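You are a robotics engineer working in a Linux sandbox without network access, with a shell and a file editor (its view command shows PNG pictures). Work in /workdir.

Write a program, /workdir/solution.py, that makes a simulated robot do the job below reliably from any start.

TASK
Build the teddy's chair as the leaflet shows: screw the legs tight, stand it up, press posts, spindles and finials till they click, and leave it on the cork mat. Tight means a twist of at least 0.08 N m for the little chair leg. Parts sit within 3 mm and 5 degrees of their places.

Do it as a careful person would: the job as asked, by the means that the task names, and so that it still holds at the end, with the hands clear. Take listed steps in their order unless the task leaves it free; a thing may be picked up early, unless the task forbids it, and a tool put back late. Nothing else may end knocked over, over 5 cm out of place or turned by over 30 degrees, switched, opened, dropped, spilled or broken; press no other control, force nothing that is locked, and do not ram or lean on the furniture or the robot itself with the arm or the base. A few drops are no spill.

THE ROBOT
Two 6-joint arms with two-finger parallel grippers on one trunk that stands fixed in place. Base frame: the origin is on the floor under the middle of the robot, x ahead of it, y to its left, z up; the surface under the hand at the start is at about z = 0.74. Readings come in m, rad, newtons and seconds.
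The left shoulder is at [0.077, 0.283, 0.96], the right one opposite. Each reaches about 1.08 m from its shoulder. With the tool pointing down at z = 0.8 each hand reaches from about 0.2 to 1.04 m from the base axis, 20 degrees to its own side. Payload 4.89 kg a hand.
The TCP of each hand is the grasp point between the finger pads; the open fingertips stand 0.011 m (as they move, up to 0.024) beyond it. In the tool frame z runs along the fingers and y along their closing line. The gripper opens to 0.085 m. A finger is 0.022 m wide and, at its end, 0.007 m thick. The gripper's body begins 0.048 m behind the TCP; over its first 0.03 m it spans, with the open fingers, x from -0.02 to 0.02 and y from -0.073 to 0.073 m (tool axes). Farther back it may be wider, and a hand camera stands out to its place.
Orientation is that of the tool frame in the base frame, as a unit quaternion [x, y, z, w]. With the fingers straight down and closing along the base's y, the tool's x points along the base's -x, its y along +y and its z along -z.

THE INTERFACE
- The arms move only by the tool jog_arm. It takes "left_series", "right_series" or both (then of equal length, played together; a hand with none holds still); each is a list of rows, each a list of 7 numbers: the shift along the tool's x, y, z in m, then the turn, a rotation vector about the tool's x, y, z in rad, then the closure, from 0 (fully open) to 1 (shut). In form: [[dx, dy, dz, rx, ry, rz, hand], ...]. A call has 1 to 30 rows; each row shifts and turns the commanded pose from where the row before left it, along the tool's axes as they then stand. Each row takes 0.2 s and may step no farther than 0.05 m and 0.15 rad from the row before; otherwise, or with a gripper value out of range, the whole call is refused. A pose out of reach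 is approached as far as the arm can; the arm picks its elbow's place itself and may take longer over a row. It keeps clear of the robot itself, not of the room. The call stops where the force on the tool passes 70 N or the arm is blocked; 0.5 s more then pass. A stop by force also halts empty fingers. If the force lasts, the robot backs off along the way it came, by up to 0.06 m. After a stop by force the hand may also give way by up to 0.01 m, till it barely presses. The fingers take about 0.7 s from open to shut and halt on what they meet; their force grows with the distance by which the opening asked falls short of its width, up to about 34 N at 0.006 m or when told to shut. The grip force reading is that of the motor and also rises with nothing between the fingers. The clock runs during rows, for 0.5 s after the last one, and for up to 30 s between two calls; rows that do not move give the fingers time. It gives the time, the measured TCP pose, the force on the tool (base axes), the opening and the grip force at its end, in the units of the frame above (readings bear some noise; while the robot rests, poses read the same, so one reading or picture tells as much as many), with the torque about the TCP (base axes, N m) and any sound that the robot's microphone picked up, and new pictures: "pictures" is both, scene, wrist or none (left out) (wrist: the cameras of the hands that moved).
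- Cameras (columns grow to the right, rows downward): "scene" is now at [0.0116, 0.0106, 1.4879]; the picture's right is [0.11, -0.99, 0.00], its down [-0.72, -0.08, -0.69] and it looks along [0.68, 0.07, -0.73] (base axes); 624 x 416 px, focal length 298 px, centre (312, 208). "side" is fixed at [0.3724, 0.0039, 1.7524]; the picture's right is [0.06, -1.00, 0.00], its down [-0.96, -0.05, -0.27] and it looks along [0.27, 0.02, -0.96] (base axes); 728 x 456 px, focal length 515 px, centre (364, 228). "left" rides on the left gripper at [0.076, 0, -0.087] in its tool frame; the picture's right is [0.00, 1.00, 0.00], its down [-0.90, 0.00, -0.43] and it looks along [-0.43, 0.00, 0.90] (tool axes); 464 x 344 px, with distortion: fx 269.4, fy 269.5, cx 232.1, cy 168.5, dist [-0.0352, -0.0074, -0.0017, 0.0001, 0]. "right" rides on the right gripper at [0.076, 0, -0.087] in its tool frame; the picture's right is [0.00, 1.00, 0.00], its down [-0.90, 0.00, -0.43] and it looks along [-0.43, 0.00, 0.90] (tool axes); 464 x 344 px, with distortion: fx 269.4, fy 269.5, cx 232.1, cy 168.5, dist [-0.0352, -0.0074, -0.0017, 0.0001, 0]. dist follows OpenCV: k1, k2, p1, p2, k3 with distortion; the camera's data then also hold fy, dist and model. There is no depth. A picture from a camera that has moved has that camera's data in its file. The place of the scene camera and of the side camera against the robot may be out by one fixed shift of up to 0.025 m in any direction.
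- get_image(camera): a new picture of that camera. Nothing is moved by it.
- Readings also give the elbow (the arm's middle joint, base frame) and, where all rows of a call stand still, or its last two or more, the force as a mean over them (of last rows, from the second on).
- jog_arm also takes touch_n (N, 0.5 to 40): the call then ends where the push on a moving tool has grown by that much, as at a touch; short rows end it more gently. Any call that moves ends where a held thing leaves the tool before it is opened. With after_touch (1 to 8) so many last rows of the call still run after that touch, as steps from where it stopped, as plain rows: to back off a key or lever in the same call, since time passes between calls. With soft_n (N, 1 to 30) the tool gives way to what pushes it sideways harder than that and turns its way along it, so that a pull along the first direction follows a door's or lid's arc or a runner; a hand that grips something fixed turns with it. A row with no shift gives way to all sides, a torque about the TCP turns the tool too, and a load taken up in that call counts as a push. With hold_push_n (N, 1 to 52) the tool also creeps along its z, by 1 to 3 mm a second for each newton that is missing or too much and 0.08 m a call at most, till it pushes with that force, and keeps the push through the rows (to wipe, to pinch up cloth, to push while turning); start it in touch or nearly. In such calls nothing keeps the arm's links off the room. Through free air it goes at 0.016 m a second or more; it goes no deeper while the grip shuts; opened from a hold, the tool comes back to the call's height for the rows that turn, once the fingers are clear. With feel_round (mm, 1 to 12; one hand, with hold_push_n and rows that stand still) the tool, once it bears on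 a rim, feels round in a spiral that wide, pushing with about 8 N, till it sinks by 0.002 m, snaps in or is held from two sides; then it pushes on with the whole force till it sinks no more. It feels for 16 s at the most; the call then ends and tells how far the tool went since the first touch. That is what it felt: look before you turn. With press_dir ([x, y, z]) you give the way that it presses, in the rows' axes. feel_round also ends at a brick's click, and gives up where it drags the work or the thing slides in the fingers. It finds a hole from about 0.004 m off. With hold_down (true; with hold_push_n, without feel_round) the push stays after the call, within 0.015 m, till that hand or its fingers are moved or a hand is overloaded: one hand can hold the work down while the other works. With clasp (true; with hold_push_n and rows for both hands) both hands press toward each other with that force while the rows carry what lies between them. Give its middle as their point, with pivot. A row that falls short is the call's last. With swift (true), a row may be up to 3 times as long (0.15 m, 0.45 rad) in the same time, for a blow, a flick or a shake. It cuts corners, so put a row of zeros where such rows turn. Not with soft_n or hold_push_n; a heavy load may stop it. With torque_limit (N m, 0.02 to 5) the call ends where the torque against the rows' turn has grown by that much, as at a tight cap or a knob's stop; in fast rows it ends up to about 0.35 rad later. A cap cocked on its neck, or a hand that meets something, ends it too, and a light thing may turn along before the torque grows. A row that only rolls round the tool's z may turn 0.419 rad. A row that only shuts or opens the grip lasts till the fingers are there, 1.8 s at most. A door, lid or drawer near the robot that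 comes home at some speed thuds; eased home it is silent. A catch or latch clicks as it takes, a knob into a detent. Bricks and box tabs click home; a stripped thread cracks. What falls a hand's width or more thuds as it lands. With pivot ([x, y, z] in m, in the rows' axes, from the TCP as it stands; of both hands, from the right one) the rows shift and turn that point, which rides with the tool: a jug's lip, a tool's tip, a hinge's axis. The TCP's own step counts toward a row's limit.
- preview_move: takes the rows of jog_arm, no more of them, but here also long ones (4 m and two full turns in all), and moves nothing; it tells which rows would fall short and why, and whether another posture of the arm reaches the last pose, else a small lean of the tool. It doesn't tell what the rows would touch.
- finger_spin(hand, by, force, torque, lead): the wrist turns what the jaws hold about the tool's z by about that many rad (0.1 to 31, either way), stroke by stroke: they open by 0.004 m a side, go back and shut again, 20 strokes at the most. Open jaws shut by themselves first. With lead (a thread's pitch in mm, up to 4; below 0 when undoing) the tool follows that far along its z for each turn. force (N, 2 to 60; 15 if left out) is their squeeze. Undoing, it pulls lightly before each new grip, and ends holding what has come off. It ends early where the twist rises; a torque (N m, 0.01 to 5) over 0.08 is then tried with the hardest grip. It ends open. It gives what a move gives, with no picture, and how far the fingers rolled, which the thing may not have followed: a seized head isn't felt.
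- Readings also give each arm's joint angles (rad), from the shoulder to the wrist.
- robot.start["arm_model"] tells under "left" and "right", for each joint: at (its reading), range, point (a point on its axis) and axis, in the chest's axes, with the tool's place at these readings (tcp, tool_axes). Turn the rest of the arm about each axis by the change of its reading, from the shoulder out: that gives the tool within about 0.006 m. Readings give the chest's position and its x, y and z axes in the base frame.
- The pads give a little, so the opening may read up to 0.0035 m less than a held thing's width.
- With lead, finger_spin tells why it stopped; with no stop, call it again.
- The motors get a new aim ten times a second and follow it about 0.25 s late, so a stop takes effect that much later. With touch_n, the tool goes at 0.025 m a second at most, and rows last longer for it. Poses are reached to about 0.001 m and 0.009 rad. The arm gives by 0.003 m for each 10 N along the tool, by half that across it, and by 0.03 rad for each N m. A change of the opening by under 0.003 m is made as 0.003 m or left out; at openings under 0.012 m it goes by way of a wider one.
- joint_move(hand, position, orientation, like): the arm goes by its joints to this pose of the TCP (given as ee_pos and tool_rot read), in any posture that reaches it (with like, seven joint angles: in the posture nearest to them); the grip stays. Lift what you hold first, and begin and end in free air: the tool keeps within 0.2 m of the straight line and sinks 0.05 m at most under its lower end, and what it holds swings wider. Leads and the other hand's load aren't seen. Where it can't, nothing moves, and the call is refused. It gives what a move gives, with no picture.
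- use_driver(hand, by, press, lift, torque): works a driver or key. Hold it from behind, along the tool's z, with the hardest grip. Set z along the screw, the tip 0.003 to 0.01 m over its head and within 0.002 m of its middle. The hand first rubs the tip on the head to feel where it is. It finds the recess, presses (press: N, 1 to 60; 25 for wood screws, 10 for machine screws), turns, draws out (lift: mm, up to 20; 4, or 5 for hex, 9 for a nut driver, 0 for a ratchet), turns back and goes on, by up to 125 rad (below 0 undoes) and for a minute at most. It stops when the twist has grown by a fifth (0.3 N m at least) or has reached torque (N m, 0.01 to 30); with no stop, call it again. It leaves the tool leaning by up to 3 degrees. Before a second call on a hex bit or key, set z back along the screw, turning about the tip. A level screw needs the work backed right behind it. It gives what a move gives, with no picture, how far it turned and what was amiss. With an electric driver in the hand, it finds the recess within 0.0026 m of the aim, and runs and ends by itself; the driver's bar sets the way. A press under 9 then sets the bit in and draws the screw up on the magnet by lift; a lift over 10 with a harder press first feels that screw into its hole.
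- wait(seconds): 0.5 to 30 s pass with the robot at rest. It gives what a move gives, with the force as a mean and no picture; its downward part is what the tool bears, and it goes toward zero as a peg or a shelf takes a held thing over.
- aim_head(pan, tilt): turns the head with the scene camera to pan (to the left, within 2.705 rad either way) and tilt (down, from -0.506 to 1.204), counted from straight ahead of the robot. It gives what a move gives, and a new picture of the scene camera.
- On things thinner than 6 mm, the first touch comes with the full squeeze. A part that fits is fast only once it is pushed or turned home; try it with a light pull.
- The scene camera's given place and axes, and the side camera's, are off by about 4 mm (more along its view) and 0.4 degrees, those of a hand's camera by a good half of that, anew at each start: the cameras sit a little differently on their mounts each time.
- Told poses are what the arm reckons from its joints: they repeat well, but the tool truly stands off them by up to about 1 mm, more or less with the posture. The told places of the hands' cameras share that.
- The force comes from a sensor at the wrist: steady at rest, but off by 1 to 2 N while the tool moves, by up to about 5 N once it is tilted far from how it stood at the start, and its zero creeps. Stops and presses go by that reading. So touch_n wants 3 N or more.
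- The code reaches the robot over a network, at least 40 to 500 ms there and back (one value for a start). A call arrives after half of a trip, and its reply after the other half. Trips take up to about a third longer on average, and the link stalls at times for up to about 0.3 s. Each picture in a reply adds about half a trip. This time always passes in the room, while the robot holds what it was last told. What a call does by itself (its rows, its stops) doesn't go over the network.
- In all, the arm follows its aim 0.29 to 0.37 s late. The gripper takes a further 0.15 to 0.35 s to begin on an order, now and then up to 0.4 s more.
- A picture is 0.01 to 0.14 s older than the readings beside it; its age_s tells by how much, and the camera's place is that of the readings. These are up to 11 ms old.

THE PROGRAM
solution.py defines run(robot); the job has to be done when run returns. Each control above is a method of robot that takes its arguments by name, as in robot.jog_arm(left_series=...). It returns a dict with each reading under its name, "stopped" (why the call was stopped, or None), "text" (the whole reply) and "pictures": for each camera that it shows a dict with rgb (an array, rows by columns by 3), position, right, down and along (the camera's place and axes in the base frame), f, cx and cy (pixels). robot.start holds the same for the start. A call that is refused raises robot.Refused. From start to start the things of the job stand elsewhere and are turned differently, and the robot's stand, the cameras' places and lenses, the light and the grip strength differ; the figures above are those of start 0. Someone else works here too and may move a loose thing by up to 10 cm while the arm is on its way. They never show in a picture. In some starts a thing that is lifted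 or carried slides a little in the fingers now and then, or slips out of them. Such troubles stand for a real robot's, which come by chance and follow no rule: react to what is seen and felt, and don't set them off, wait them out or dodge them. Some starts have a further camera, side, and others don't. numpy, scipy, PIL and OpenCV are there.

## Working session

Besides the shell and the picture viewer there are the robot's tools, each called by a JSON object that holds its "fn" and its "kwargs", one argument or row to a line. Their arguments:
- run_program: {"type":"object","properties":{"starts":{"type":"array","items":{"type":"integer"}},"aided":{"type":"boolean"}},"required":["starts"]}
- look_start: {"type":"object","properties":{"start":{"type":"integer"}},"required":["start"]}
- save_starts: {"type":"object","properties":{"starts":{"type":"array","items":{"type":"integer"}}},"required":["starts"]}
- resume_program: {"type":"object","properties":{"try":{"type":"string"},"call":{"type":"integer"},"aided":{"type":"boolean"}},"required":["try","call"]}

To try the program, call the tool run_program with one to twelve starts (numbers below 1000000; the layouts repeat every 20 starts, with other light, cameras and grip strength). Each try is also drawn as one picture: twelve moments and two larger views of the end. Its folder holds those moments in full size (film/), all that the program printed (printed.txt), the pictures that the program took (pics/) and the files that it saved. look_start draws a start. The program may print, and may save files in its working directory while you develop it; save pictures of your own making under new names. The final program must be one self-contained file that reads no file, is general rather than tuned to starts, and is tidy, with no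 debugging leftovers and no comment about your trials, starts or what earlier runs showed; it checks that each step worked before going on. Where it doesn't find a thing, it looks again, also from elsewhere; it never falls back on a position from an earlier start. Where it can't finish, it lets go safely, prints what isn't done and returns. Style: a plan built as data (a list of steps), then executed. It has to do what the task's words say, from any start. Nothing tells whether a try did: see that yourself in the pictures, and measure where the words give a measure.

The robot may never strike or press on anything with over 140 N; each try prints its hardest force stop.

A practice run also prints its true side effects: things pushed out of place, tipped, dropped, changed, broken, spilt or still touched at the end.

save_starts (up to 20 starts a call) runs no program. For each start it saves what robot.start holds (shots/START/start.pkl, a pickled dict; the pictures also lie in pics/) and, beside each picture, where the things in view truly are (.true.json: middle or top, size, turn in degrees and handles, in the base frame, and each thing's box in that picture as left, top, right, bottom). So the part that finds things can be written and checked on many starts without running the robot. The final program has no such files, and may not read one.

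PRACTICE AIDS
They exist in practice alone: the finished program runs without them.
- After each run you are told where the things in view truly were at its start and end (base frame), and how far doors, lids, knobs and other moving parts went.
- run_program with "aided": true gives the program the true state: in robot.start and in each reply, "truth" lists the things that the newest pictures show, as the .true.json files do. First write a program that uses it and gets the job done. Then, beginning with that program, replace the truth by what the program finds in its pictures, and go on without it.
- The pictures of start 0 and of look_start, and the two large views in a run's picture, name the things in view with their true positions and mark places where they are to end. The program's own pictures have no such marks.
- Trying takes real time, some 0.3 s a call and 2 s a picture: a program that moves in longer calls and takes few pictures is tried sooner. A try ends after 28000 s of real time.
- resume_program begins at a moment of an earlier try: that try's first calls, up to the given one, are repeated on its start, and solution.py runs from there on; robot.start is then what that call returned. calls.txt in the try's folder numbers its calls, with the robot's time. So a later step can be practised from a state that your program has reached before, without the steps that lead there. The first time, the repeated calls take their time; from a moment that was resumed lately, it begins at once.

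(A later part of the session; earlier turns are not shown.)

{"fn": "run_program", "kwargs": {
  "starts": [21,22,23,24,25,26,27,28,29,30,31,32],
  "aided": true
}}

```text
start 21: the program ran to its end; ended at 1825 s after 737 calls; force stops 0; side effects: none; picture: runs/023_start21/film.png
truly, at the start (base frame, m): cork mat top [0.69, -0.13, 0.744], turned -79.0 degrees; little chair seat middle [0.69, -0.13, 0.753], turned 101.0 degrees; armrest middle [0.765, 0.149, 0.773], turned -95.0 degrees; armrest middle [0.683, 0.244, 0.773], turned -5.0 degrees; top rail middle [0.63, -0.455, 0.777], turned -90.0 degrees; little chair leg middle [0.815, 0.268, 0.818], turned -95.0 degrees; little chair leg middle [0.81, 0.203, 0.818], turned -95.0 degrees; little chair leg middle [0.751, 0.274, 0.818], turned -95.0 degrees; little chair leg middle [0.745, 0.209, 0.818], turned -95.0 degrees; back post middle [0.81, -0.395, 0.824], turned -90.0 degrees; back post middle [0.81, -0.515, 0.824], turned -90.0 degrees; short arm post middle [0.695, -0.395, 0.789], turned -90.0 degrees; short arm post middle [0.695, -0.515, 0.789], turned -90.0 degrees; back spindle middle [0.753, -0.395, 0.821], turned -90.0 degrees; back spindle middle [0.78, -0.455, 0.821], turned -90.0 degrees; back spindle middle [0.753, -0.515, 0.821], turned -90.0 degrees
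truly, at the end (base frame, m): cork mat top [0.692, -0.132, 0.744], turned -79.0 degrees; little chair seat middle [0.684, -0.112, 0.878], turned 62.0 degrees; armrest middle [0.709, -0.05, 0.952], turned 62.0 degrees; armrest middle [0.647, -0.166, 0.952], turned 62.0 degrees; top rail middle [0.632, -0.085, 1.029], turned 62.0 degrees; little chair leg middle [0.669, -0.05, 0.811], turned -118.0 degrees; little chair leg middle [0.698, -0.174, 0.811], turned 39.0 degrees; little chair leg middle [0.624, -0.134, 0.811], turned -118.0 degrees; little chair leg middle [0.743, -0.089, 0.811], turned -126.0 degrees; back post middle [0.663, -0.026, 0.951], turned -1.0 degrees; back post middle [0.602, -0.143, 0.951], turned -118.0 degrees; short arm post middle [0.746, -0.07, 0.916], turned 152.0 degrees; short arm post middle [0.684, -0.186, 0.916], turned -28.0 degrees; back spindle middle [0.647, -0.056, 0.949], turned -28.0 degrees; back spindle middle [0.617, -0.113, 0.949], turned -28.0 degrees; back spindle middle [0.632, -0.084, 0.949], turned -28.0 degrees
screw in part 1 (leg): the leg did not go in
screw in part 3 (leg): DEV drop
press in part 5 (back post): DEV drop
press in part 15 (finial): DEV drop
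The chair is built and stands on the mat.

start 22: the program ran to its end; ended at 2040 s after 840 calls; force stops 7, the hardest at 133 N; side effects: none; picture: runs/023_start22/film.png
truly, at the start (base frame, m): cork mat top [0.692, -0.155, 0.744], turned -91.0 degrees; little chair seat middle [0.692, -0.155, 0.753], turned 89.0 degrees; armrest middle [0.692, 0.119, 0.773], turned -92.0 degrees; armrest middle [0.605, 0.211, 0.773], turned -2.0 degrees; top rail middle [0.58, -0.455, 0.777], turned -90.0 degrees; little chair leg middle [0.736, 0.24, 0.818], turned -92.0 degrees; little chair leg middle [0.734, 0.175, 0.818], turned -92.0 degrees; little chair leg middle [0.671, 0.243, 0.818], turned -92.0 degrees; little chair leg middle [0.669, 0.178, 0.818], turned -92.0 degrees; back post middle [0.76, -0.395, 0.824], turned -90.0 degrees; back post middle [0.76, -0.515, 0.824], turned -90.0 degrees; short arm post middle [0.645, -0.395, 0.789], turned -90.0 degrees; short arm post middle [0.645, -0.515, 0.789], turned -90.0 degrees; back spindle middle [0.703, -0.395, 0.821], turned -90.0 degrees; back spindle middle [0.73, -0.455, 0.821], turned -90.0 degrees; back spindle middle [0.703, -0.515, 0.821], turned -90.0 degrees
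truly, at the end (base frame, m): cork mat top [0.693, -0.156, 0.744], turned -91.0 degrees; little chair seat middle [0.677, -0.126, 0.878], turned 39.0 degrees; armrest middle [0.743, -0.032, 0.947], turned 98.0 degrees; armrest middle [0.622, -0.162, 0.952], turned 39.0 degrees; top rail middle [0.79, -0.055, 0.753], turned 150.0 degrees; little chair leg middle [0.689, -0.063, 0.811], turned -142.0 degrees; little chair leg middle [0.666, -0.189, 0.811], turned -163.0 degrees; little chair leg middle [0.613, -0.123, 0.811], turned -41.0 degrees; little chair leg middle [0.741, -0.129, 0.811], turned -160.0 degrees; back post middle [0.693, -0.039, 0.951], turned -141.0 degrees; back post middle [0.589, -0.122, 0.951], turned -142.0 degrees; short arm post middle [0.751, -0.112, 0.916], turned 129.0 degrees; short arm post middle [0.647, -0.194, 0.916], turned -51.0 degrees; back spindle middle [0.666, -0.061, 0.949], turned -49.0 degrees; back spindle middle [0.616, -0.101, 0.949], turned 39.0 degrees; back spindle middle [0.641, -0.081, 0.949], turned -52.0 degrees
screw in part 2 (leg): DEV drop
press in part 7 (short post): the short post did not go in
press in part 13 (spindle): DEV drop
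press in part 16 (finial): DEV drop
press in part 16 (finial): the chair found no rest
press in part 16 (finial): the left arm does not get to [ 0.65 -0.02  0.81]: stopped in row 22 (left hand): the force on the tool passed its limit at 82 N (the readings are from after the stop); the commanded pose is now the measured one
press in part 16 (finial): the left arm does not get to [ 0.65 -0.02  0.81]: stopped in row 11 (left hand): the force on the tool passed its limit at 71 N (the readings are from after the stop); the commanded pose is now the measured one
press in part 16 (finial): the left arm does not get to [ 0.67 -0.01  0.83]: stopped in row 15 (left hand): the force on the tool passed its limit at 78 N (the readings are from after the stop); the commanded pose is now the measured one
press in part 16 (finial): the left arm does not get to [ 0.66 -0.02  0.81]: stopped in row 25 (left hand): the force on the tool passed its limit at 133 N (the readings are from after the stop); the commanded pose is now the measured one
press in part 16 (finial): the left arm does not get to [ 0.65 -0.01  0.86]: stopped in row 20 (left hand): the force on the tool passed its limit at 98 N (the readings are from after the stop); the commanded pose is now the measured one
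press in part 16 (finial): the left arm does not get to [ 0.65 -0.01  0.86]: stopped in row 30 (left hand): the force on the tool passed its limit at 84 N (the readings are from after the stop); the commanded pose is now the measured one
press in part 16 (finial): the right arm does not get to [ 0.66 -0.02  0.81]: stopped in row 25 (right hand): the force on the tool passed its limit at 104 N (the readings are from after the stop); the commanded pose is now the measured one
press in part 16 (finial): something is in the way of the finial
Not done: press in part 16 (finial); look the chair over

start 23: the program ran to its end; ended at 3387 s after 1223 calls; force stops 0; side effects: none; picture: runs/023_start23/film.png
truly, at the start (base frame, m): cork mat top [0.656, 0.018, 0.744], turned -77.0 degrees; little chair seat middle [0.656, 0.018, 0.753], turned 103.0 degrees; armrest middle [0.759, 0.29, 0.773], turned -64.0 degrees; armrest middle [0.64, 0.33, 0.773], turned 26.0 degrees; top rail middle [0.58, -0.305, 0.777], turned -90.0 degrees; little chair leg middle [0.741, 0.418, 0.818], turned -64.0 degrees; little chair leg middle [0.769, 0.36, 0.818], turned -64.0 degrees; little chair leg middle [0.682, 0.39, 0.818], turned -64.0 degrees; little chair leg middle [0.711, 0.331, 0.818], turned -64.0 degrees; back post middle [0.76, -0.245, 0.824], turned -90.0 degrees; back post middle [0.76, -0.365, 0.824], turned -90.0 degrees; short arm post middle [0.645, -0.245, 0.789], turned -90.0 degrees; short arm post middle [0.645, -0.365, 0.789], turned -90.0 degrees; back spindle middle [0.703, -0.245, 0.821], turned -90.0 degrees; back spindle middle [0.73, -0.305, 0.821], turned -90.0 degrees; back spindle middle [0.703, -0.365, 0.821], turned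 -90.0 degrees
truly, at the end (base frame, m): cork mat top [0.659, 0.019, 0.744], turned -77.0 degrees; little chair seat middle [0.658, 0.019, 0.878], turned 92.0 degrees; armrest middle [0.649, 0.084, 0.952], turned 92.0 degrees; armrest middle [0.653, -0.048, 0.952], turned 92.0 degrees; top rail middle [0.6, 0.017, 1.029], turned 92.0 degrees; little chair leg middle [0.615, 0.065, 0.811], turned -69.0 degrees; little chair leg middle [0.702, -0.028, 0.811], turned -104.0 degrees; little chair leg middle [0.618, -0.031, 0.811], turned -103.0 degrees; little chair leg middle [0.699, 0.068, 0.811], turned -101.0 degrees; back post middle [0.598, 0.083, 0.951], turned -90.0 degrees; back post middle [0.602, -0.049, 0.951], turned -88.0 degrees; short arm post middle [0.691, 0.086, 0.916], turned -149.0 degrees; short arm post middle [0.695, -0.046, 0.916], turned 2.0 degrees; back spindle middle [0.599, 0.049, 0.949], turned 2.0 degrees; back spindle middle [0.601, -0.015, 0.949], turned 1.0 degrees; back spindle middle [0.6, 0.017, 0.949], turned 2.0 degrees
screw in part 2 (leg): the leg did not go in
screw in part 4 (leg): DEV drop
press in part 5 (back post): DEV drop
press in part 5 (back post): the right hand lost what it held
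press in part 7 (short post): the right hand lost what it held
put on part 9 (armrest): an armrest does not pass over its post
put on part 14 (top rail): DEV drop
put on part 14 (top rail): the top rail did not go in
  return _methods._mean(a, axis=axis, dtype=dtype,
  ret = um.true_divide(
put on part 14 (top rail): the top rail does not come to hand
put on part 14 (top rail): the right hand lost what it held
put on part 14 (top rail): the top rail does not come to hand
The chair is built and stands on the mat.

start 24: the program ran to its end; ended at 1113 s after 486 calls; force stops 0; side effects: wc leg3 on the floor; picture: runs/023_start24/film.png
truly, at the start (base frame, m): cork mat top [0.757, -0.058, 0.744], turned -112.0 degrees; little chair seat middle [0.757, -0.058, 0.753], turned 68.0 degrees; armrest middle [0.759, 0.193, 0.773], turned -85.0 degrees; armrest middle [0.661, 0.273, 0.773], turned 5.0 degrees; top rail middle [0.63, -0.405, 0.777], turned -90.0 degrees; little chair leg middle [0.787, 0.319, 0.818], turned -85.0 degrees; little chair leg middle [0.793, 0.255, 0.818], turned -85.0 degrees; little chair leg middle [0.722, 0.313, 0.818], turned -85.0 degrees; little chair leg middle [0.728, 0.248, 0.818], turned -85.0 degrees; back post middle [0.81, -0.345, 0.824], turned -90.0 degrees; back post middle [0.81, -0.465, 0.824], turned -90.0 degrees; short arm post middle [0.695, -0.345, 0.789], turned -90.0 degrees; short arm post middle [0.695, -0.465, 0.789], turned -90.0 degrees; back spindle middle [0.753, -0.345, 0.821], turned -90.0 degrees; back spindle middle [0.78, -0.405, 0.821], turned -90.0 degrees; back spindle middle [0.753, -0.465, 0.821], turned -90.0 degrees
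truly, at the end (base frame, m): cork mat top [0.757, -0.058, 0.744], turned -112.0 degrees; little chair seat middle [0.757, -0.058, 0.753], turned 68.0 degrees; armrest middle [0.759, 0.192, 0.773], turned -87.0 degrees; armrest middle [0.661, 0.273, 0.773], turned 5.0 degrees; top rail middle [0.63, -0.405, 0.777], turned -90.0 degrees; little chair leg middle [0.787, 0.319, 0.818], turned -85.0 degrees; little chair leg middle [0.793, 0.255, 0.818], turned -85.0 degrees; little chair leg middle [0.722, 0.313, 0.818], turned -85.0 degrees; little chair leg middle [0.505, -0.162, 0.011], turned 63.0 degrees; back post middle [0.81, -0.345, 0.824], turned -90.0 degrees; back post middle [0.81, -0.465, 0.824], turned -90.0 degrees; short arm post middle [0.695, -0.345, 0.789], turned -90.0 degrees; short arm post middle [0.695, -0.465, 0.789], turned -90.0 degrees; back spindle middle [0.753, -0.345, 0.821], turned -90.0 degrees; back spindle middle [0.78, -0.405, 0.821], turned -90.0 degrees; back spindle middle [0.753, -0.465, 0.821], turned -90.0 degrees
screw in part 1 (leg): DEV drop
screw in part 1 (leg): the leg is not to be found
screw in part 1 (leg): the leg is not to be found
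screw in part 1 (leg): the leg is not to be found
screw in part 1 (leg): the leg is not to be found
screw in part 1 (leg): the leg is not to be found
screw in part 1 (leg): the leg is not to be found
screw in part 1 (leg): the leg is not to be found
screw in part 1 (leg): the leg is not to be found
screw in part 1 (leg): the leg is not to be found
Not done: screw in part 1 (leg); bring the seat within reach; screw in part 2 (leg); screw in part 3 (leg); screw in part 4 (leg); stand the chair up; press in part 5 (back post); press in part 6 (back post); press in part 7 (short post); press in part 8 (short post); put on part 9 (armrest); put on part 10 (armrest); press in part 11 (spindle); press in part 12 (spindle); press in part 13 (spindle); put on part 14 (top rail); press in part 15 (finial); press in part 16 (finial); look the chair over

start 25: the program ran to its end; ended at 2093 s after 905 calls; force stops 0; side effects: none; picture: runs/023_start25/film.png
truly, at the start (base frame, m): cork mat top [0.766, 0.034, 0.744], turned -111.0 degrees; little chair seat middle [0.766, 0.034, 0.753], turned 69.0 degrees; armrest middle [0.769, 0.294, 0.773], turned -74.0 degrees; armrest middle [0.659, 0.355, 0.773], turned 16.0 degrees; top rail middle [0.63, -0.305, 0.777], turned -90.0 degrees; little chair leg middle [0.774, 0.423, 0.818], turned -74.0 degrees; little chair leg middle [0.792, 0.361, 0.818], turned -74.0 degrees; little chair leg middle [0.712, 0.406, 0.818], turned -74.0 degrees; little chair leg middle [0.729, 0.343, 0.818], turned -74.0 degrees; back post middle [0.81, -0.245, 0.824], turned -90.0 degrees; back post middle [0.81, -0.365, 0.824], turned -90.0 degrees; short arm post middle [0.695, -0.245, 0.789], turned -90.0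 degrees; short arm post middle [0.695, -0.365, 0.789], turned -90.0 degrees; back spindle middle [0.753, -0.245, 0.821], turned -90.0 degrees; back spindle middle [0.78, -0.305, 0.821], turned -90.0 degrees; back spindle middle [0.753, -0.365, 0.821], turned -90.0 degrees
truly, at the end (base frame, m): cork mat top [0.768, 0.034, 0.744], turned -111.0 degrees; little chair seat middle [0.739, 0.008, 0.878], turned 71.0 degrees; armrest middle [0.754, 0.073, 0.952], turned 71.0 degrees; armrest middle [0.712, -0.051, 0.952], turned 71.0 degrees; top rail middle [0.683, 0.028, 1.029], turned 71.0 degrees; little chair leg middle [0.715, 0.067, 0.811], turned -122.0 degrees; little chair leg middle [0.763, -0.051, 0.811], turned -117.0 degrees; little chair leg middle [0.684, -0.023, 0.811], turned -94.0 degrees; little chair leg middle [0.794, 0.04, 0.811], turned -128.0 degrees; back post middle [0.705, 0.09, 0.951], turned -108.0 degrees; back post middle [0.663, -0.035, 0.951], turned -109.0 degrees; short arm post middle [0.793, 0.06, 0.916], turned 161.0 degrees; short arm post middle [0.751, -0.065, 0.916], turned 86.0 degrees; back spindle middle [0.694, 0.058, 0.949], turned -18.0 degrees; back spindle middle [0.674, -0.003, 0.949], turned -19.0 degrees; back spindle middle [0.684, 0.027, 0.949], turned -19.0 degrees
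screw in part 2 (leg): DEV drop
screw in part 4 (leg): the leg did not go in
stand the chair up: the seat has moved
press in part 8 (short post): DEV drop
press in part 8 (short post): the short post is not to be found
put on part 14 (top rail): the top rail did not go in
press in part 15 (finial): DEV drop
The chair is built and stands on the mat.

start 26: the program ran to its end; ended at 1876 s after 710 calls; force stops 0; side effects: none; picture: runs/023_start26/film.png
truly, at the start (base frame, m): cork mat top [0.664, -0.036, 0.744], turned -106.0 degrees; little chair seat middle [0.664, -0.036, 0.753], turned 74.0 degrees; armrest middle [0.739, 0.224, 0.773], turned -92.0 degrees; armrest middle [0.653, 0.316, 0.773], turned -2.0 degrees; top rail middle [0.58, -0.355, 0.777], turned -90.0 degrees; little chair leg middle [0.784, 0.346, 0.818], turned -92.0 degrees; little chair leg middle [0.782, 0.281, 0.818], turned -92.0 degrees; little chair leg middle [0.719, 0.348, 0.818], turned -92.0 degrees; little chair leg middle [0.717, 0.283, 0.818], turned -92.0 degrees; back post middle [0.76, -0.295, 0.824], turned -90.0 degrees; back post middle [0.76, -0.415, 0.824], turned -90.0 degrees; short arm post middle [0.645, -0.295, 0.789], turned -90.0 degrees; short arm post middle [0.645, -0.415, 0.789], turned -90.0 degrees; back spindle middle [0.703, -0.295, 0.821], turned -90.0 degrees; back spindle middle [0.73, -0.355, 0.821], turned -90.0 degrees; back spindle middle [0.703, -0.415, 0.821], turned -90.0 degrees
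truly, at the end (base frame, m): cork mat top [0.666, -0.037, 0.744], turned -106.0 degrees; little chair seat middle [0.667, -0.037, 0.878], turned 75.0 degrees; armrest middle [0.677, 0.029, 0.952], turned 75.0 degrees; armrest middle [0.644, -0.099, 0.952], turned 75.0 degrees; top rail middle [0.58, -0.355, 0.777], turned -90.0 degrees; little chair leg middle [0.638, 0.02, 0.811], turned -106.0 degrees; little chair leg middle [0.695, -0.095, 0.811], turned -110.0 degrees; little chair leg middle [0.614, -0.073, 0.811], turned -116.0 degrees; little chair leg middle [0.72, -0.002, 0.811], turned -19.0 degrees; back post middle [0.628, 0.041, 0.951], turned -104.0 degrees; back post middle [0.594, -0.087, 0.951], turned -105.0 degrees; short arm post middle [0.717, 0.017, 0.916], turned 165.0 degrees; short arm post middle [0.684, -0.11, 0.916], turned -15.0 degrees; back spindle middle [0.635, -0.014, 0.932], turned -80.0 degrees; back spindle middle [0.73, -0.355, 0.821], turned -90.0 degrees; back spindle middle [0.703, -0.415, 0.821], turned -90.0 degrees
screw in part 1 (leg): DEV drop
screw in part 1 (leg): the leg did not go in
screw in part 3 (leg): the leg did not go in
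press in part 11 (spindle): DEV drop
press in part 11 (spindle): something is in the way of the spindle
press in part 11 (spindle): something is in the way of the spindle
press in part 11 (spindle): the right arm does not get to [ 0.89 -0.05  0.82]: out of reach
press in part 11 (spindle): something is in the way of the spindle
press in part 11 (spindle): the spindle is not to be found
press in part 11 (spindle): something is in the way of the spindle
press in part 11 (spindle): something is in the way of the spindle
press in part 11 (spindle): the right arm does not get to [ 0.91 -0.02  0.82]: out of reach
press in part 11 (spindle): something is in the way of the spindle
Not done: press in part 11 (spindle); press in part 12 (spindle); press in part 13 (spindle); put on part 14 (top rail); press in part 15 (finial); press in part 16 (finial); look the chair over

start 27: the program ran to its end; ended at 6531 s after 2316 calls; force stops 0; side effects: none; picture: runs/023_start27/film.png
truly, at the start (base frame, m): cork mat top [0.76, -0.009, 0.744], turned -109.0 degrees; little chair seat middle [0.76, -0.009, 0.753], turned 71.0 degrees; armrest middle [0.802, 0.271, 0.773], turned -94.0 degrees; armrest middle [0.718, 0.365, 0.773], turned -4.0 degrees; top rail middle [0.68, -0.305, 0.777], turned -90.0 degrees; little chair leg middle [0.85, 0.391, 0.818], turned -94.0 degrees; little chair leg middle [0.845, 0.326, 0.818], turned -94.0 degrees; little chair leg middle [0.785, 0.396, 0.818], turned -94.0 degrees; little chair leg middle [0.781, 0.331, 0.818], turned -94.0 degrees; back post middle [0.86, -0.245, 0.824], turned -90.0 degrees; back post middle [0.86, -0.365, 0.824], turned -90.0 degrees; short arm post middle [0.745, -0.245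, 0.789], turned -90.0 degrees; short arm post middle [0.745, -0.365, 0.789], turned -90.0 degrees; back spindle middle [0.803, -0.245, 0.821], turned -90.0 degrees; back spindle middle [0.83, -0.305, 0.821], turned -90.0 degrees; back spindle middle [0.803, -0.365, 0.821], turned -90.0 degrees
truly, at the end (base frame, m): cork mat top [0.764, -0.008, 0.744], turned -109.0 degrees; little chair seat middle [0.75, -0.016, 0.878], turned 72.0 degrees; armrest middle [0.763, 0.049, 0.952], turned 72.0 degrees; armrest middle [0.723, -0.077, 0.952], turned 72.0 degrees; top rail middle [0.695, 0.001, 1.029], turned -108.0 degrees; little chair leg middle [0.724, 0.043, 0.811], turned 75.0 degrees; little chair leg middle [0.775, -0.074, 0.811], turned 77.0 degrees; little chair leg middle [0.695, -0.049, 0.811], turned -22.0 degrees; little chair leg middle [0.804, 0.017, 0.811], turned -111.0 degrees; back post middle [0.714, 0.065, 0.951], turned 144.0 degrees; back post middle [0.674, -0.061, 0.951], turned -108.0 degrees; short arm post middle [0.803, 0.037, 0.916], turned 162.0 degrees; short arm post middle [0.763, -0.089, 0.916], turned -18.0 degrees; back spindle middle [0.704, 0.032, 0.949], turned -17.0 degrees; back spindle middle [0.685, -0.029, 0.949], turned -17.0 degrees; back spindle middle [0.694, 0.002, 0.949], turned -17.0 degrees
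screw in part 2 (leg): the left arm does not get to [ 0.79 -0.07  0.9 ]: out of reach
screw in part 2 (leg): the leg did not go in
screw in part 3 (leg): the leg did not go in
screw in part 3 (leg): the left hand lost what it held
screw in part 4 (leg): DEV drop
stand the chair up: the seat has moved
press in part 5 (back post): DEV drop
press in part 5 (back post): the back post does not come to hand
press in part 5 (back post): the back post does not come to hand
press in part 13 (spindle): the spindle did not go in
  return _methods._mean(a, axis=axis, dtype=dtype,
  ret = um.true_divide(
press in part 15 (finial): DEV drop
press in part 15 (finial): the finial did not go in
press in part 15 (finial): the finial did not go in
The chair is built and stands on the mat.

start 28: the program ran to its end; ended at 2249 s after 974 calls; force stops 0; side effects: none; picture: runs/023_start28/film.png
truly, at the start (base frame, m): cork mat top [0.744, -0.089, 0.744], turned -73.0 degrees; little chair seat middle [0.744, -0.089, 0.753], turned 107.0 degrees; armrest middle [0.778, 0.192, 0.773], turned -98.0 degrees; armrest middle [0.701, 0.291, 0.773], turned -8.0 degrees; top rail middle [0.63, -0.405, 0.777], turned -90.0 degrees; little chair leg middle [0.834, 0.308, 0.818], turned -98.0 degrees; little chair leg middle [0.825, 0.244, 0.818], turned -98.0 degrees; little chair leg middle [0.769, 0.317, 0.818], turned -98.0 degrees; little chair leg middle [0.761, 0.253, 0.818], turned -98.0 degrees; back post middle [0.81, -0.345, 0.824], turned -90.0 degrees; back post middle [0.81, -0.465, 0.824], turned -90.0 degrees; short arm post middle [0.695, -0.345, 0.789], turned -90.0 degrees; short arm post middle [0.695, -0.465, 0.789], turned -90.0 degrees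; back spindle middle [0.753, -0.345, 0.821], turned -90.0 degrees; back spindle middle [0.78, -0.405, 0.821], turned -90.0 degrees; back spindle middle [0.753, -0.465, 0.821], turned -90.0 degrees
truly, at the end (base frame, m): cork mat top [0.746, -0.089, 0.744], turned -73.0 degrees; little chair seat middle [0.734, -0.071, 0.878], turned 53.0 degrees; armrest middle [0.769, -0.015, 0.952], turned 53.0 degrees; armrest middle [0.688, -0.12, 0.952], turned 52.0 degrees; top rail middle [0.688, -0.036, 1.029], turned 53.0 degrees; little chair leg middle [0.73, -0.007, 0.811], turned -136.0 degrees; little chair leg middle [0.738, -0.135, 0.811], turned 43.0 degrees; little chair leg middle [0.672, -0.084, 0.811], turned -135.0 degrees; little chair leg middle [0.797, -0.058, 0.811], turned -135.0 degrees; back post middle [0.728, 0.017, 0.951], turned -126.0 degrees; back post middle [0.648, -0.088, 0.951], turned 117.0 degrees; short arm post middle [0.802, -0.04, 0.916], turned 142.0 degrees; short arm post middle [0.722, -0.145, 0.916], turned -37.0 degrees; back spindle middle [0.707, -0.01, 0.949], turned -37.0 degrees; back spindle middle [0.669, -0.061, 0.949], turned -38.0 degrees; back spindle middle [0.688, -0.036, 0.949], turned -37.0 degrees
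screw in part 2 (leg): the leg did not go in
screw in part 3 (leg): DEV drop
press in part 6 (back post): DEV drop
press in part 15 (finial): DEV drop
press in part 15 (finial): something is in the way of the finial
press in part 15 (finial): something is in the way of the finial
press in part 15 (finial): something is in the way of the finial
press in part 15 (finial): something is in the way of the finial
press in part 15 (finial): something is in the way of the finial
press in part 15 (finial): the hand did not get a good hold of the finial
press in part 15 (finial): the finial has slid too far to be passed on
The chair is built and stands on the mat.

start 29: the program ran to its end; ended at 1195 s after 502 calls; force stops 0; side effects: wc leg3 on the floor; picture: runs/023_start29/film.png
truly, at the start (base frame, m): cork mat top [0.708, -0.089, 0.744], turned -76.0 degrees; little chair seat middle [0.708, -0.089, 0.753], turned 104.0 degrees; armrest middle [0.801, 0.18, 0.773], turned -78.0 degrees; armrest middle [0.695, 0.247, 0.773], turned 12.0 degrees; top rail middle [0.63, -0.405, 0.777], turned -90.0 degrees; little chair leg middle [0.814, 0.309, 0.818], turned -78.0 degrees; little chair leg middle [0.828, 0.245, 0.818], turned -78.0 degrees; little chair leg middle [0.751, 0.295, 0.818], turned -78.0 degrees; little chair leg middle [0.764, 0.231, 0.818], turned -78.0 degrees; back post middle [0.81, -0.345, 0.824], turned -90.0 degrees; back post middle [0.81, -0.465, 0.824], turned -90.0 degrees; short arm post middle [0.695, -0.345, 0.789], turned -90.0 degrees; short arm post middle [0.695, -0.465, 0.789], turned -90.0 degrees; back spindle middle [0.753, -0.345, 0.821], turned -90.0 degrees; back spindle middle [0.78, -0.405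, 0.821], turned -90.0 degrees; back spindle middle [0.753, -0.465, 0.821], turned -90.0 degrees
truly, at the end (base frame, m): cork mat top [0.708, -0.089, 0.744], turned -76.0 degrees; little chair seat middle [0.708, -0.089, 0.753], turned 104.0 degrees; armrest middle [0.801, 0.18, 0.773], turned -78.0 degrees; armrest middle [0.695, 0.247, 0.773], turned 12.0 degrees; top rail middle [0.63, -0.405, 0.777], turned -90.0 degrees; little chair leg middle [0.814, 0.309, 0.818], turned -78.0 degrees; little chair leg middle [0.828, 0.245, 0.818], turned -78.0 degrees; little chair leg middle [0.751, 0.295, 0.818], turned -78.0 degrees; little chair leg middle [-0.905, 0.442, 0.011], turned -141.0 degrees; back post middle [0.81, -0.345, 0.824], turned -90.0 degrees; back post middle [0.81, -0.465, 0.824], turned -90.0 degrees; short arm post middle [0.695, -0.345, 0.789], turned -90.0 degrees; short arm post middle [0.695, -0.465, 0.789], turned -90.0 degrees; back spindle middle [0.753, -0.345, 0.821], turned -90.0 degrees; back spindle middle [0.78, -0.405, 0.821], turned -90.0 degrees; back spindle middle [0.753, -0.465, 0.821], turned -90.0 degrees
screw in part 1 (leg): DEV drop
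screw in part 1 (leg): the leg is not to be found
screw in part 1 (leg): the leg is not to be found
screw in part 1 (leg): the leg is not to be found
screw in part 1 (leg): the leg is not to be found
screw in part 1 (leg): the leg is not to be found
screw in part 1 (leg): the leg is not to be found
screw in part 1 (leg): the leg is not to be found
screw in part 1 (leg): the leg is not to be found
screw in part 1 (leg): the leg is not to be found
Not done: screw in part 1 (leg); bring the seat within reach; screw in part 2 (leg); screw in part 3 (leg); screw in part 4 (leg); stand the chair up; press in part 5 (back post); press in part 6 (back post); press in part 7 (short post); press in part 8 (short post); put on part 9 (armrest); put on part 10 (armrest); press in part 11 (spindle); press in part 12 (spindle); press in part 13 (spindle); put on part 14 (top rail); press in part 15 (finial); press in part 16 (finial); look the chair over

start 30: the program ran to its end; ended at 1847 s after 758 calls; force stops 0; side effects: none; picture: runs/023_start30/film.png
truly, at the start (base frame, m): cork mat top [0.743, -0.044, 0.744], turned -90.0 degrees; little chair seat middle [0.743, -0.044, 0.753], turned 90.0 degrees; armrest middle [0.825, 0.232, 0.773], turned -83.0 degrees; armrest middle [0.724, 0.308, 0.773], turned 7.0 degrees; top rail middle [0.68, -0.355, 0.777], turned -90.0 degrees; little chair leg middle [0.848, 0.359, 0.818], turned -83.0 degrees; little chair leg middle [0.857, 0.295, 0.818], turned -83.0 degrees; little chair leg middle [0.784, 0.351, 0.818], turned -83.0 degrees; little chair leg middle [0.792, 0.286, 0.818], turned -83.0 degrees; back post middle [0.86, -0.295, 0.824], turned -90.0 degrees; back post middle [0.86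, -0.415, 0.824], turned -90.0 degrees; short arm post middle [0.745, -0.295, 0.789], turned -90.0 degrees; short arm post middle [0.745, -0.415, 0.789], turned -90.0 degrees; back spindle middle [0.803, -0.295, 0.821], turned -90.0 degrees; back spindle middle [0.83, -0.355, 0.821], turned -90.0 degrees; back spindle middle [0.803, -0.415, 0.821], turned -90.0 degrees
truly, at the end (base frame, m): cork mat top [0.744, -0.044, 0.744], turned -90.0 degrees; little chair seat middle [0.737, -0.026, 0.878], turned 73.0 degrees; armrest middle [0.751, 0.04, 0.952], turned 73.0 degrees; armrest middle [0.71, -0.087, 0.952], turned 73.0 degrees; top rail middle [0.68, -0.355, 0.777], turned -90.0 degrees; little chair leg middle [0.711, 0.032, 0.811], turned -119.0 degrees; little chair leg middle [0.763, -0.085, 0.811], turned -133.0 degrees; little chair leg middle [0.682, -0.059, 0.811], turned -126.0 degrees; little chair leg middle [0.791, 0.007, 0.811], turned 29.0 degrees; back post middle [0.701, 0.054, 0.951], turned -107.0 degrees; back post middle [0.662, -0.072, 0.951], turned -108.0 degrees; short arm post middle [0.79, 0.026, 0.916], turned 163.0 degrees; short arm post middle [0.75, -0.1, 0.916], turned 102.0 degrees; back spindle middle [0.698, -0.022, 0.893], turned -153.0 degrees; back spindle middle [0.83, -0.355, 0.821], turned -90.0 degrees; back spindle middle [0.803, -0.415, 0.821], turned -90.0 degrees
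screw in part 1 (leg): DEV drop
screw in part 3 (leg): the leg did not go in
screw in part 4 (leg): the leg did not go in
press in part 7 (short post): the short post did not go in
press in part 8 (short post): DEV drop
put on part 10 (armrest): the left hand lost what it held
press in part 11 (spindle): the right hand lost what it held
press in part 11 (spindle): the spindle lies where no hand gets at it
press in part 11 (spindle): the spindle lies where no hand gets at it
press in part 11 (spindle): the spindle lies where no hand gets at it
press in part 11 (spindle): the spindle lies where no hand gets at it
press in part 11 (spindle): the spindle lies where no hand gets at it
press in part 11 (spindle): the spindle lies where no hand gets at it
press in part 11 (spindle): the spindle lies where no hand gets at it
press in part 11 (spindle): the spindle lies where no hand gets at it
press in part 11 (spindle): the spindle lies where no hand gets at it
Not done: press in part 11 (spindle); press in part 12 (spindle); press in part 13 (spindle); put on part 14 (top rail); press in part 15 (finial); press in part 16 (finial); look the chair over

start 31: the program ran to its end; ended at 1520 s after 496 calls; force stops 1, the hardest at 88 N; side effects: none; picture: runs/023_start31/film.png
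truly, at the start (base frame, m): cork mat top [0.66, -0.006, 0.744], turned -111.0 degrees; little chair seat middle [0.66, -0.006, 0.753], turned 69.0 degrees; armrest middle [0.751, 0.299, 0.773], turned -80.0 degrees; armrest middle [0.647, 0.37, 0.773], turned 10.0 degrees; top rail middle [0.58, -0.305, 0.777], turned -90.0 degrees; little chair leg middle [0.769, 0.427, 0.818], turned -80.0 degrees; little chair leg middle [0.78, 0.363, 0.818], turned -80.0 degrees; little chair leg middle [0.705, 0.416, 0.818], turned -80.0 degrees; little chair leg middle [0.716, 0.352, 0.818], turned -80.0 degrees; back post middle [0.76, -0.245, 0.824], turned -90.0 degrees; back post middle [0.76, -0.365, 0.824], turned -90.0 degrees; short arm post middle [0.645, -0.245, 0.789], turned -90.0 degrees; short arm post middle [0.645, -0.365, 0.789], turned -90.0 degrees; back spindle middle [0.703, -0.245, 0.821], turned -90.0 degrees; back spindle middle [0.73, -0.305, 0.821], turned -90.0 degrees; back spindle middle [0.703, -0.365, 0.821], turned -90.0 degrees
truly, at the end (base frame, m): cork mat top [0.661, -0.005, 0.744], turned -111.0 degrees; little chair seat middle [0.57, 0.026, 0.753], turned 162.0 degrees; armrest middle [0.751, 0.299, 0.773], turned -80.0 degrees; armrest middle [0.647, 0.37, 0.773], turned 10.0 degrees; top rail middle [0.58, -0.305, 0.777], turned -90.0 degrees; little chair leg middle [0.768, 0.427, 0.818], turned -80.0 degrees; little chair leg middle [0.603, -0.029, 0.82], turned -49.0 degrees; little chair leg middle [0.629, 0.051, 0.82], turned -17.0 degrees; little chair leg middle [0.512, 0.001, 0.82], turned -18.0 degrees; back post middle [0.76, -0.245, 0.824], turned -90.0 degrees; back post middle [0.76, -0.365, 0.824], turned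 -90.0 degrees; short arm post middle [0.645, -0.245, 0.789], turned -90.0 degrees; short arm post middle [0.645, -0.365, 0.789], turned -90.0 degrees; back spindle middle [0.703, -0.245, 0.821], turned -90.0 degrees; back spindle middle [0.73, -0.305, 0.821], turned -90.0 degrees; back spindle middle [0.703, -0.365, 0.821], turned -90.0 degrees
screw in part 2 (leg): the leg did not go in
screw in part 3 (leg): DEV drop
screw in part 4 (leg): the seat is not to be seen
screw in part 4 (leg): the left arm does not get to [0.55 0.03 0.9 ]: stopped in row 14 (left hand): the force on the tool passed its limit at 88 N (the readings are from after the stop); the commanded pose is now the measured one
screw in part 4 (leg): the seat is not to be seen
screw in part 4 (leg): the seat is not to be seen
screw in part 4 (leg): the seat is not to be seen
screw in part 4 (leg): the seat is not to be seen
screw in part 4 (leg): the seat is not to be seen
screw in part 4 (leg): the seat is not to be seen
screw in part 4 (leg): the seat is not to be seen
screw in part 4 (leg): the seat is not to be seen
Not done: screw in part 4 (leg); stand the chair up; press in part 5 (back post); press in part 6 (back post); press in part 7 (short post); press in part 8 (short post); put on part 9 (armrest); put on part 10 (armrest); press in part 11 (spindle); press in part 12 (spindle); press in part 13 (spindle); put on part 14 (top rail); press in part 15 (finial); press in part 16 (finial); look the chair over

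start 32: the program ran to its end; ended at 2047 s after 816 calls; force stops 0; side effects: none; picture: runs/023_start32/film.png
truly, at the start (base frame, m): cork mat top [0.644, 0.027, 0.744], turned -107.0 degrees; little chair seat middle [0.644, 0.027, 0.753], turned 73.0 degrees; armrest middle [0.754, 0.289, 0.773], turned -69.0 degrees; armrest middle [0.639, 0.339, 0.773], turned 21.0 degrees; top rail middle [0.58, -0.305, 0.777], turned -90.0 degrees; little chair leg middle [0.748, 0.418, 0.818], turned -69.0 degrees; little chair leg middle [0.771, 0.357, 0.818], turned -69.0 degrees; little chair leg middle [0.687, 0.395, 0.818], turned -69.0 degrees; little chair leg middle [0.71, 0.334, 0.818], turned -69.0 degrees; back post middle [0.76, -0.245, 0.824], turned -90.0 degrees; back post middle [0.76, -0.365, 0.824], turned -90.0 degrees; short arm post middle [0.645, -0.245, 0.789], turned -90.0 degrees; short arm post middle [0.645, -0.365, 0.789], turned -90.0 degrees; back spindle middle [0.703, -0.245, 0.821], turned -90.0 degrees; back spindle middle [0.73, -0.305, 0.821], turned -90.0 degrees; back spindle middle [0.703, -0.365, 0.821], turned -90.0 degrees
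truly, at the end (base frame, m): cork mat top [0.648, 0.028, 0.744], turned -107.0 degrees; little chair seat middle [0.647, 0.03, 0.878], turned 85.0 degrees; armrest middle [0.647, 0.097, 0.952], turned 85.0 degrees; armrest middle [0.635, -0.034, 0.952], turned 84.0 degrees; top rail middle [0.59, 0.036, 1.029], turned -95.0 degrees; little chair leg middle [0.61, 0.082, 0.811], turned -118.0 degrees; little chair leg middle [0.685, -0.021, 0.811], turned -95.0 degrees; little chair leg middle [0.601, -0.013, 0.811], turned -98.0 degrees; little chair leg middle [0.694, 0.074, 0.811], turned -145.0 degrees; back post middle [0.596, 0.102, 0.951], turned -95.0 degrees; back post middle [0.584, -0.03, 0.951], turned -95.0 degrees; short arm post middle [0.688, 0.093, 0.916], turned 79.0 degrees; short arm post middle [0.676, -0.039, 0.916], turned -5.0 degrees; back spindle middle [0.593, 0.068, 0.949], turned -5.0 degrees; back spindle middle [0.587, 0.004, 0.949], turned -5.0 degrees; back spindle middle [0.59, 0.036, 0.949], turned -5.0 degrees
screw in part 1 (leg): DEV drop
screw in part 2 (leg): the leg did not go in
press in part 7 (short post): DEV drop
put on part 14 (top rail): DEV drop
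  return _methods._mean(a, axis=axis, dtype=dtype,
  ret = um.true_divide(
put on part 14 (top rail): the right hand lost what it held
press in part 15 (finial): the finial did not go in
press in part 16 (finial): the finial did not go in
The chair is built and stands on the mat.
```

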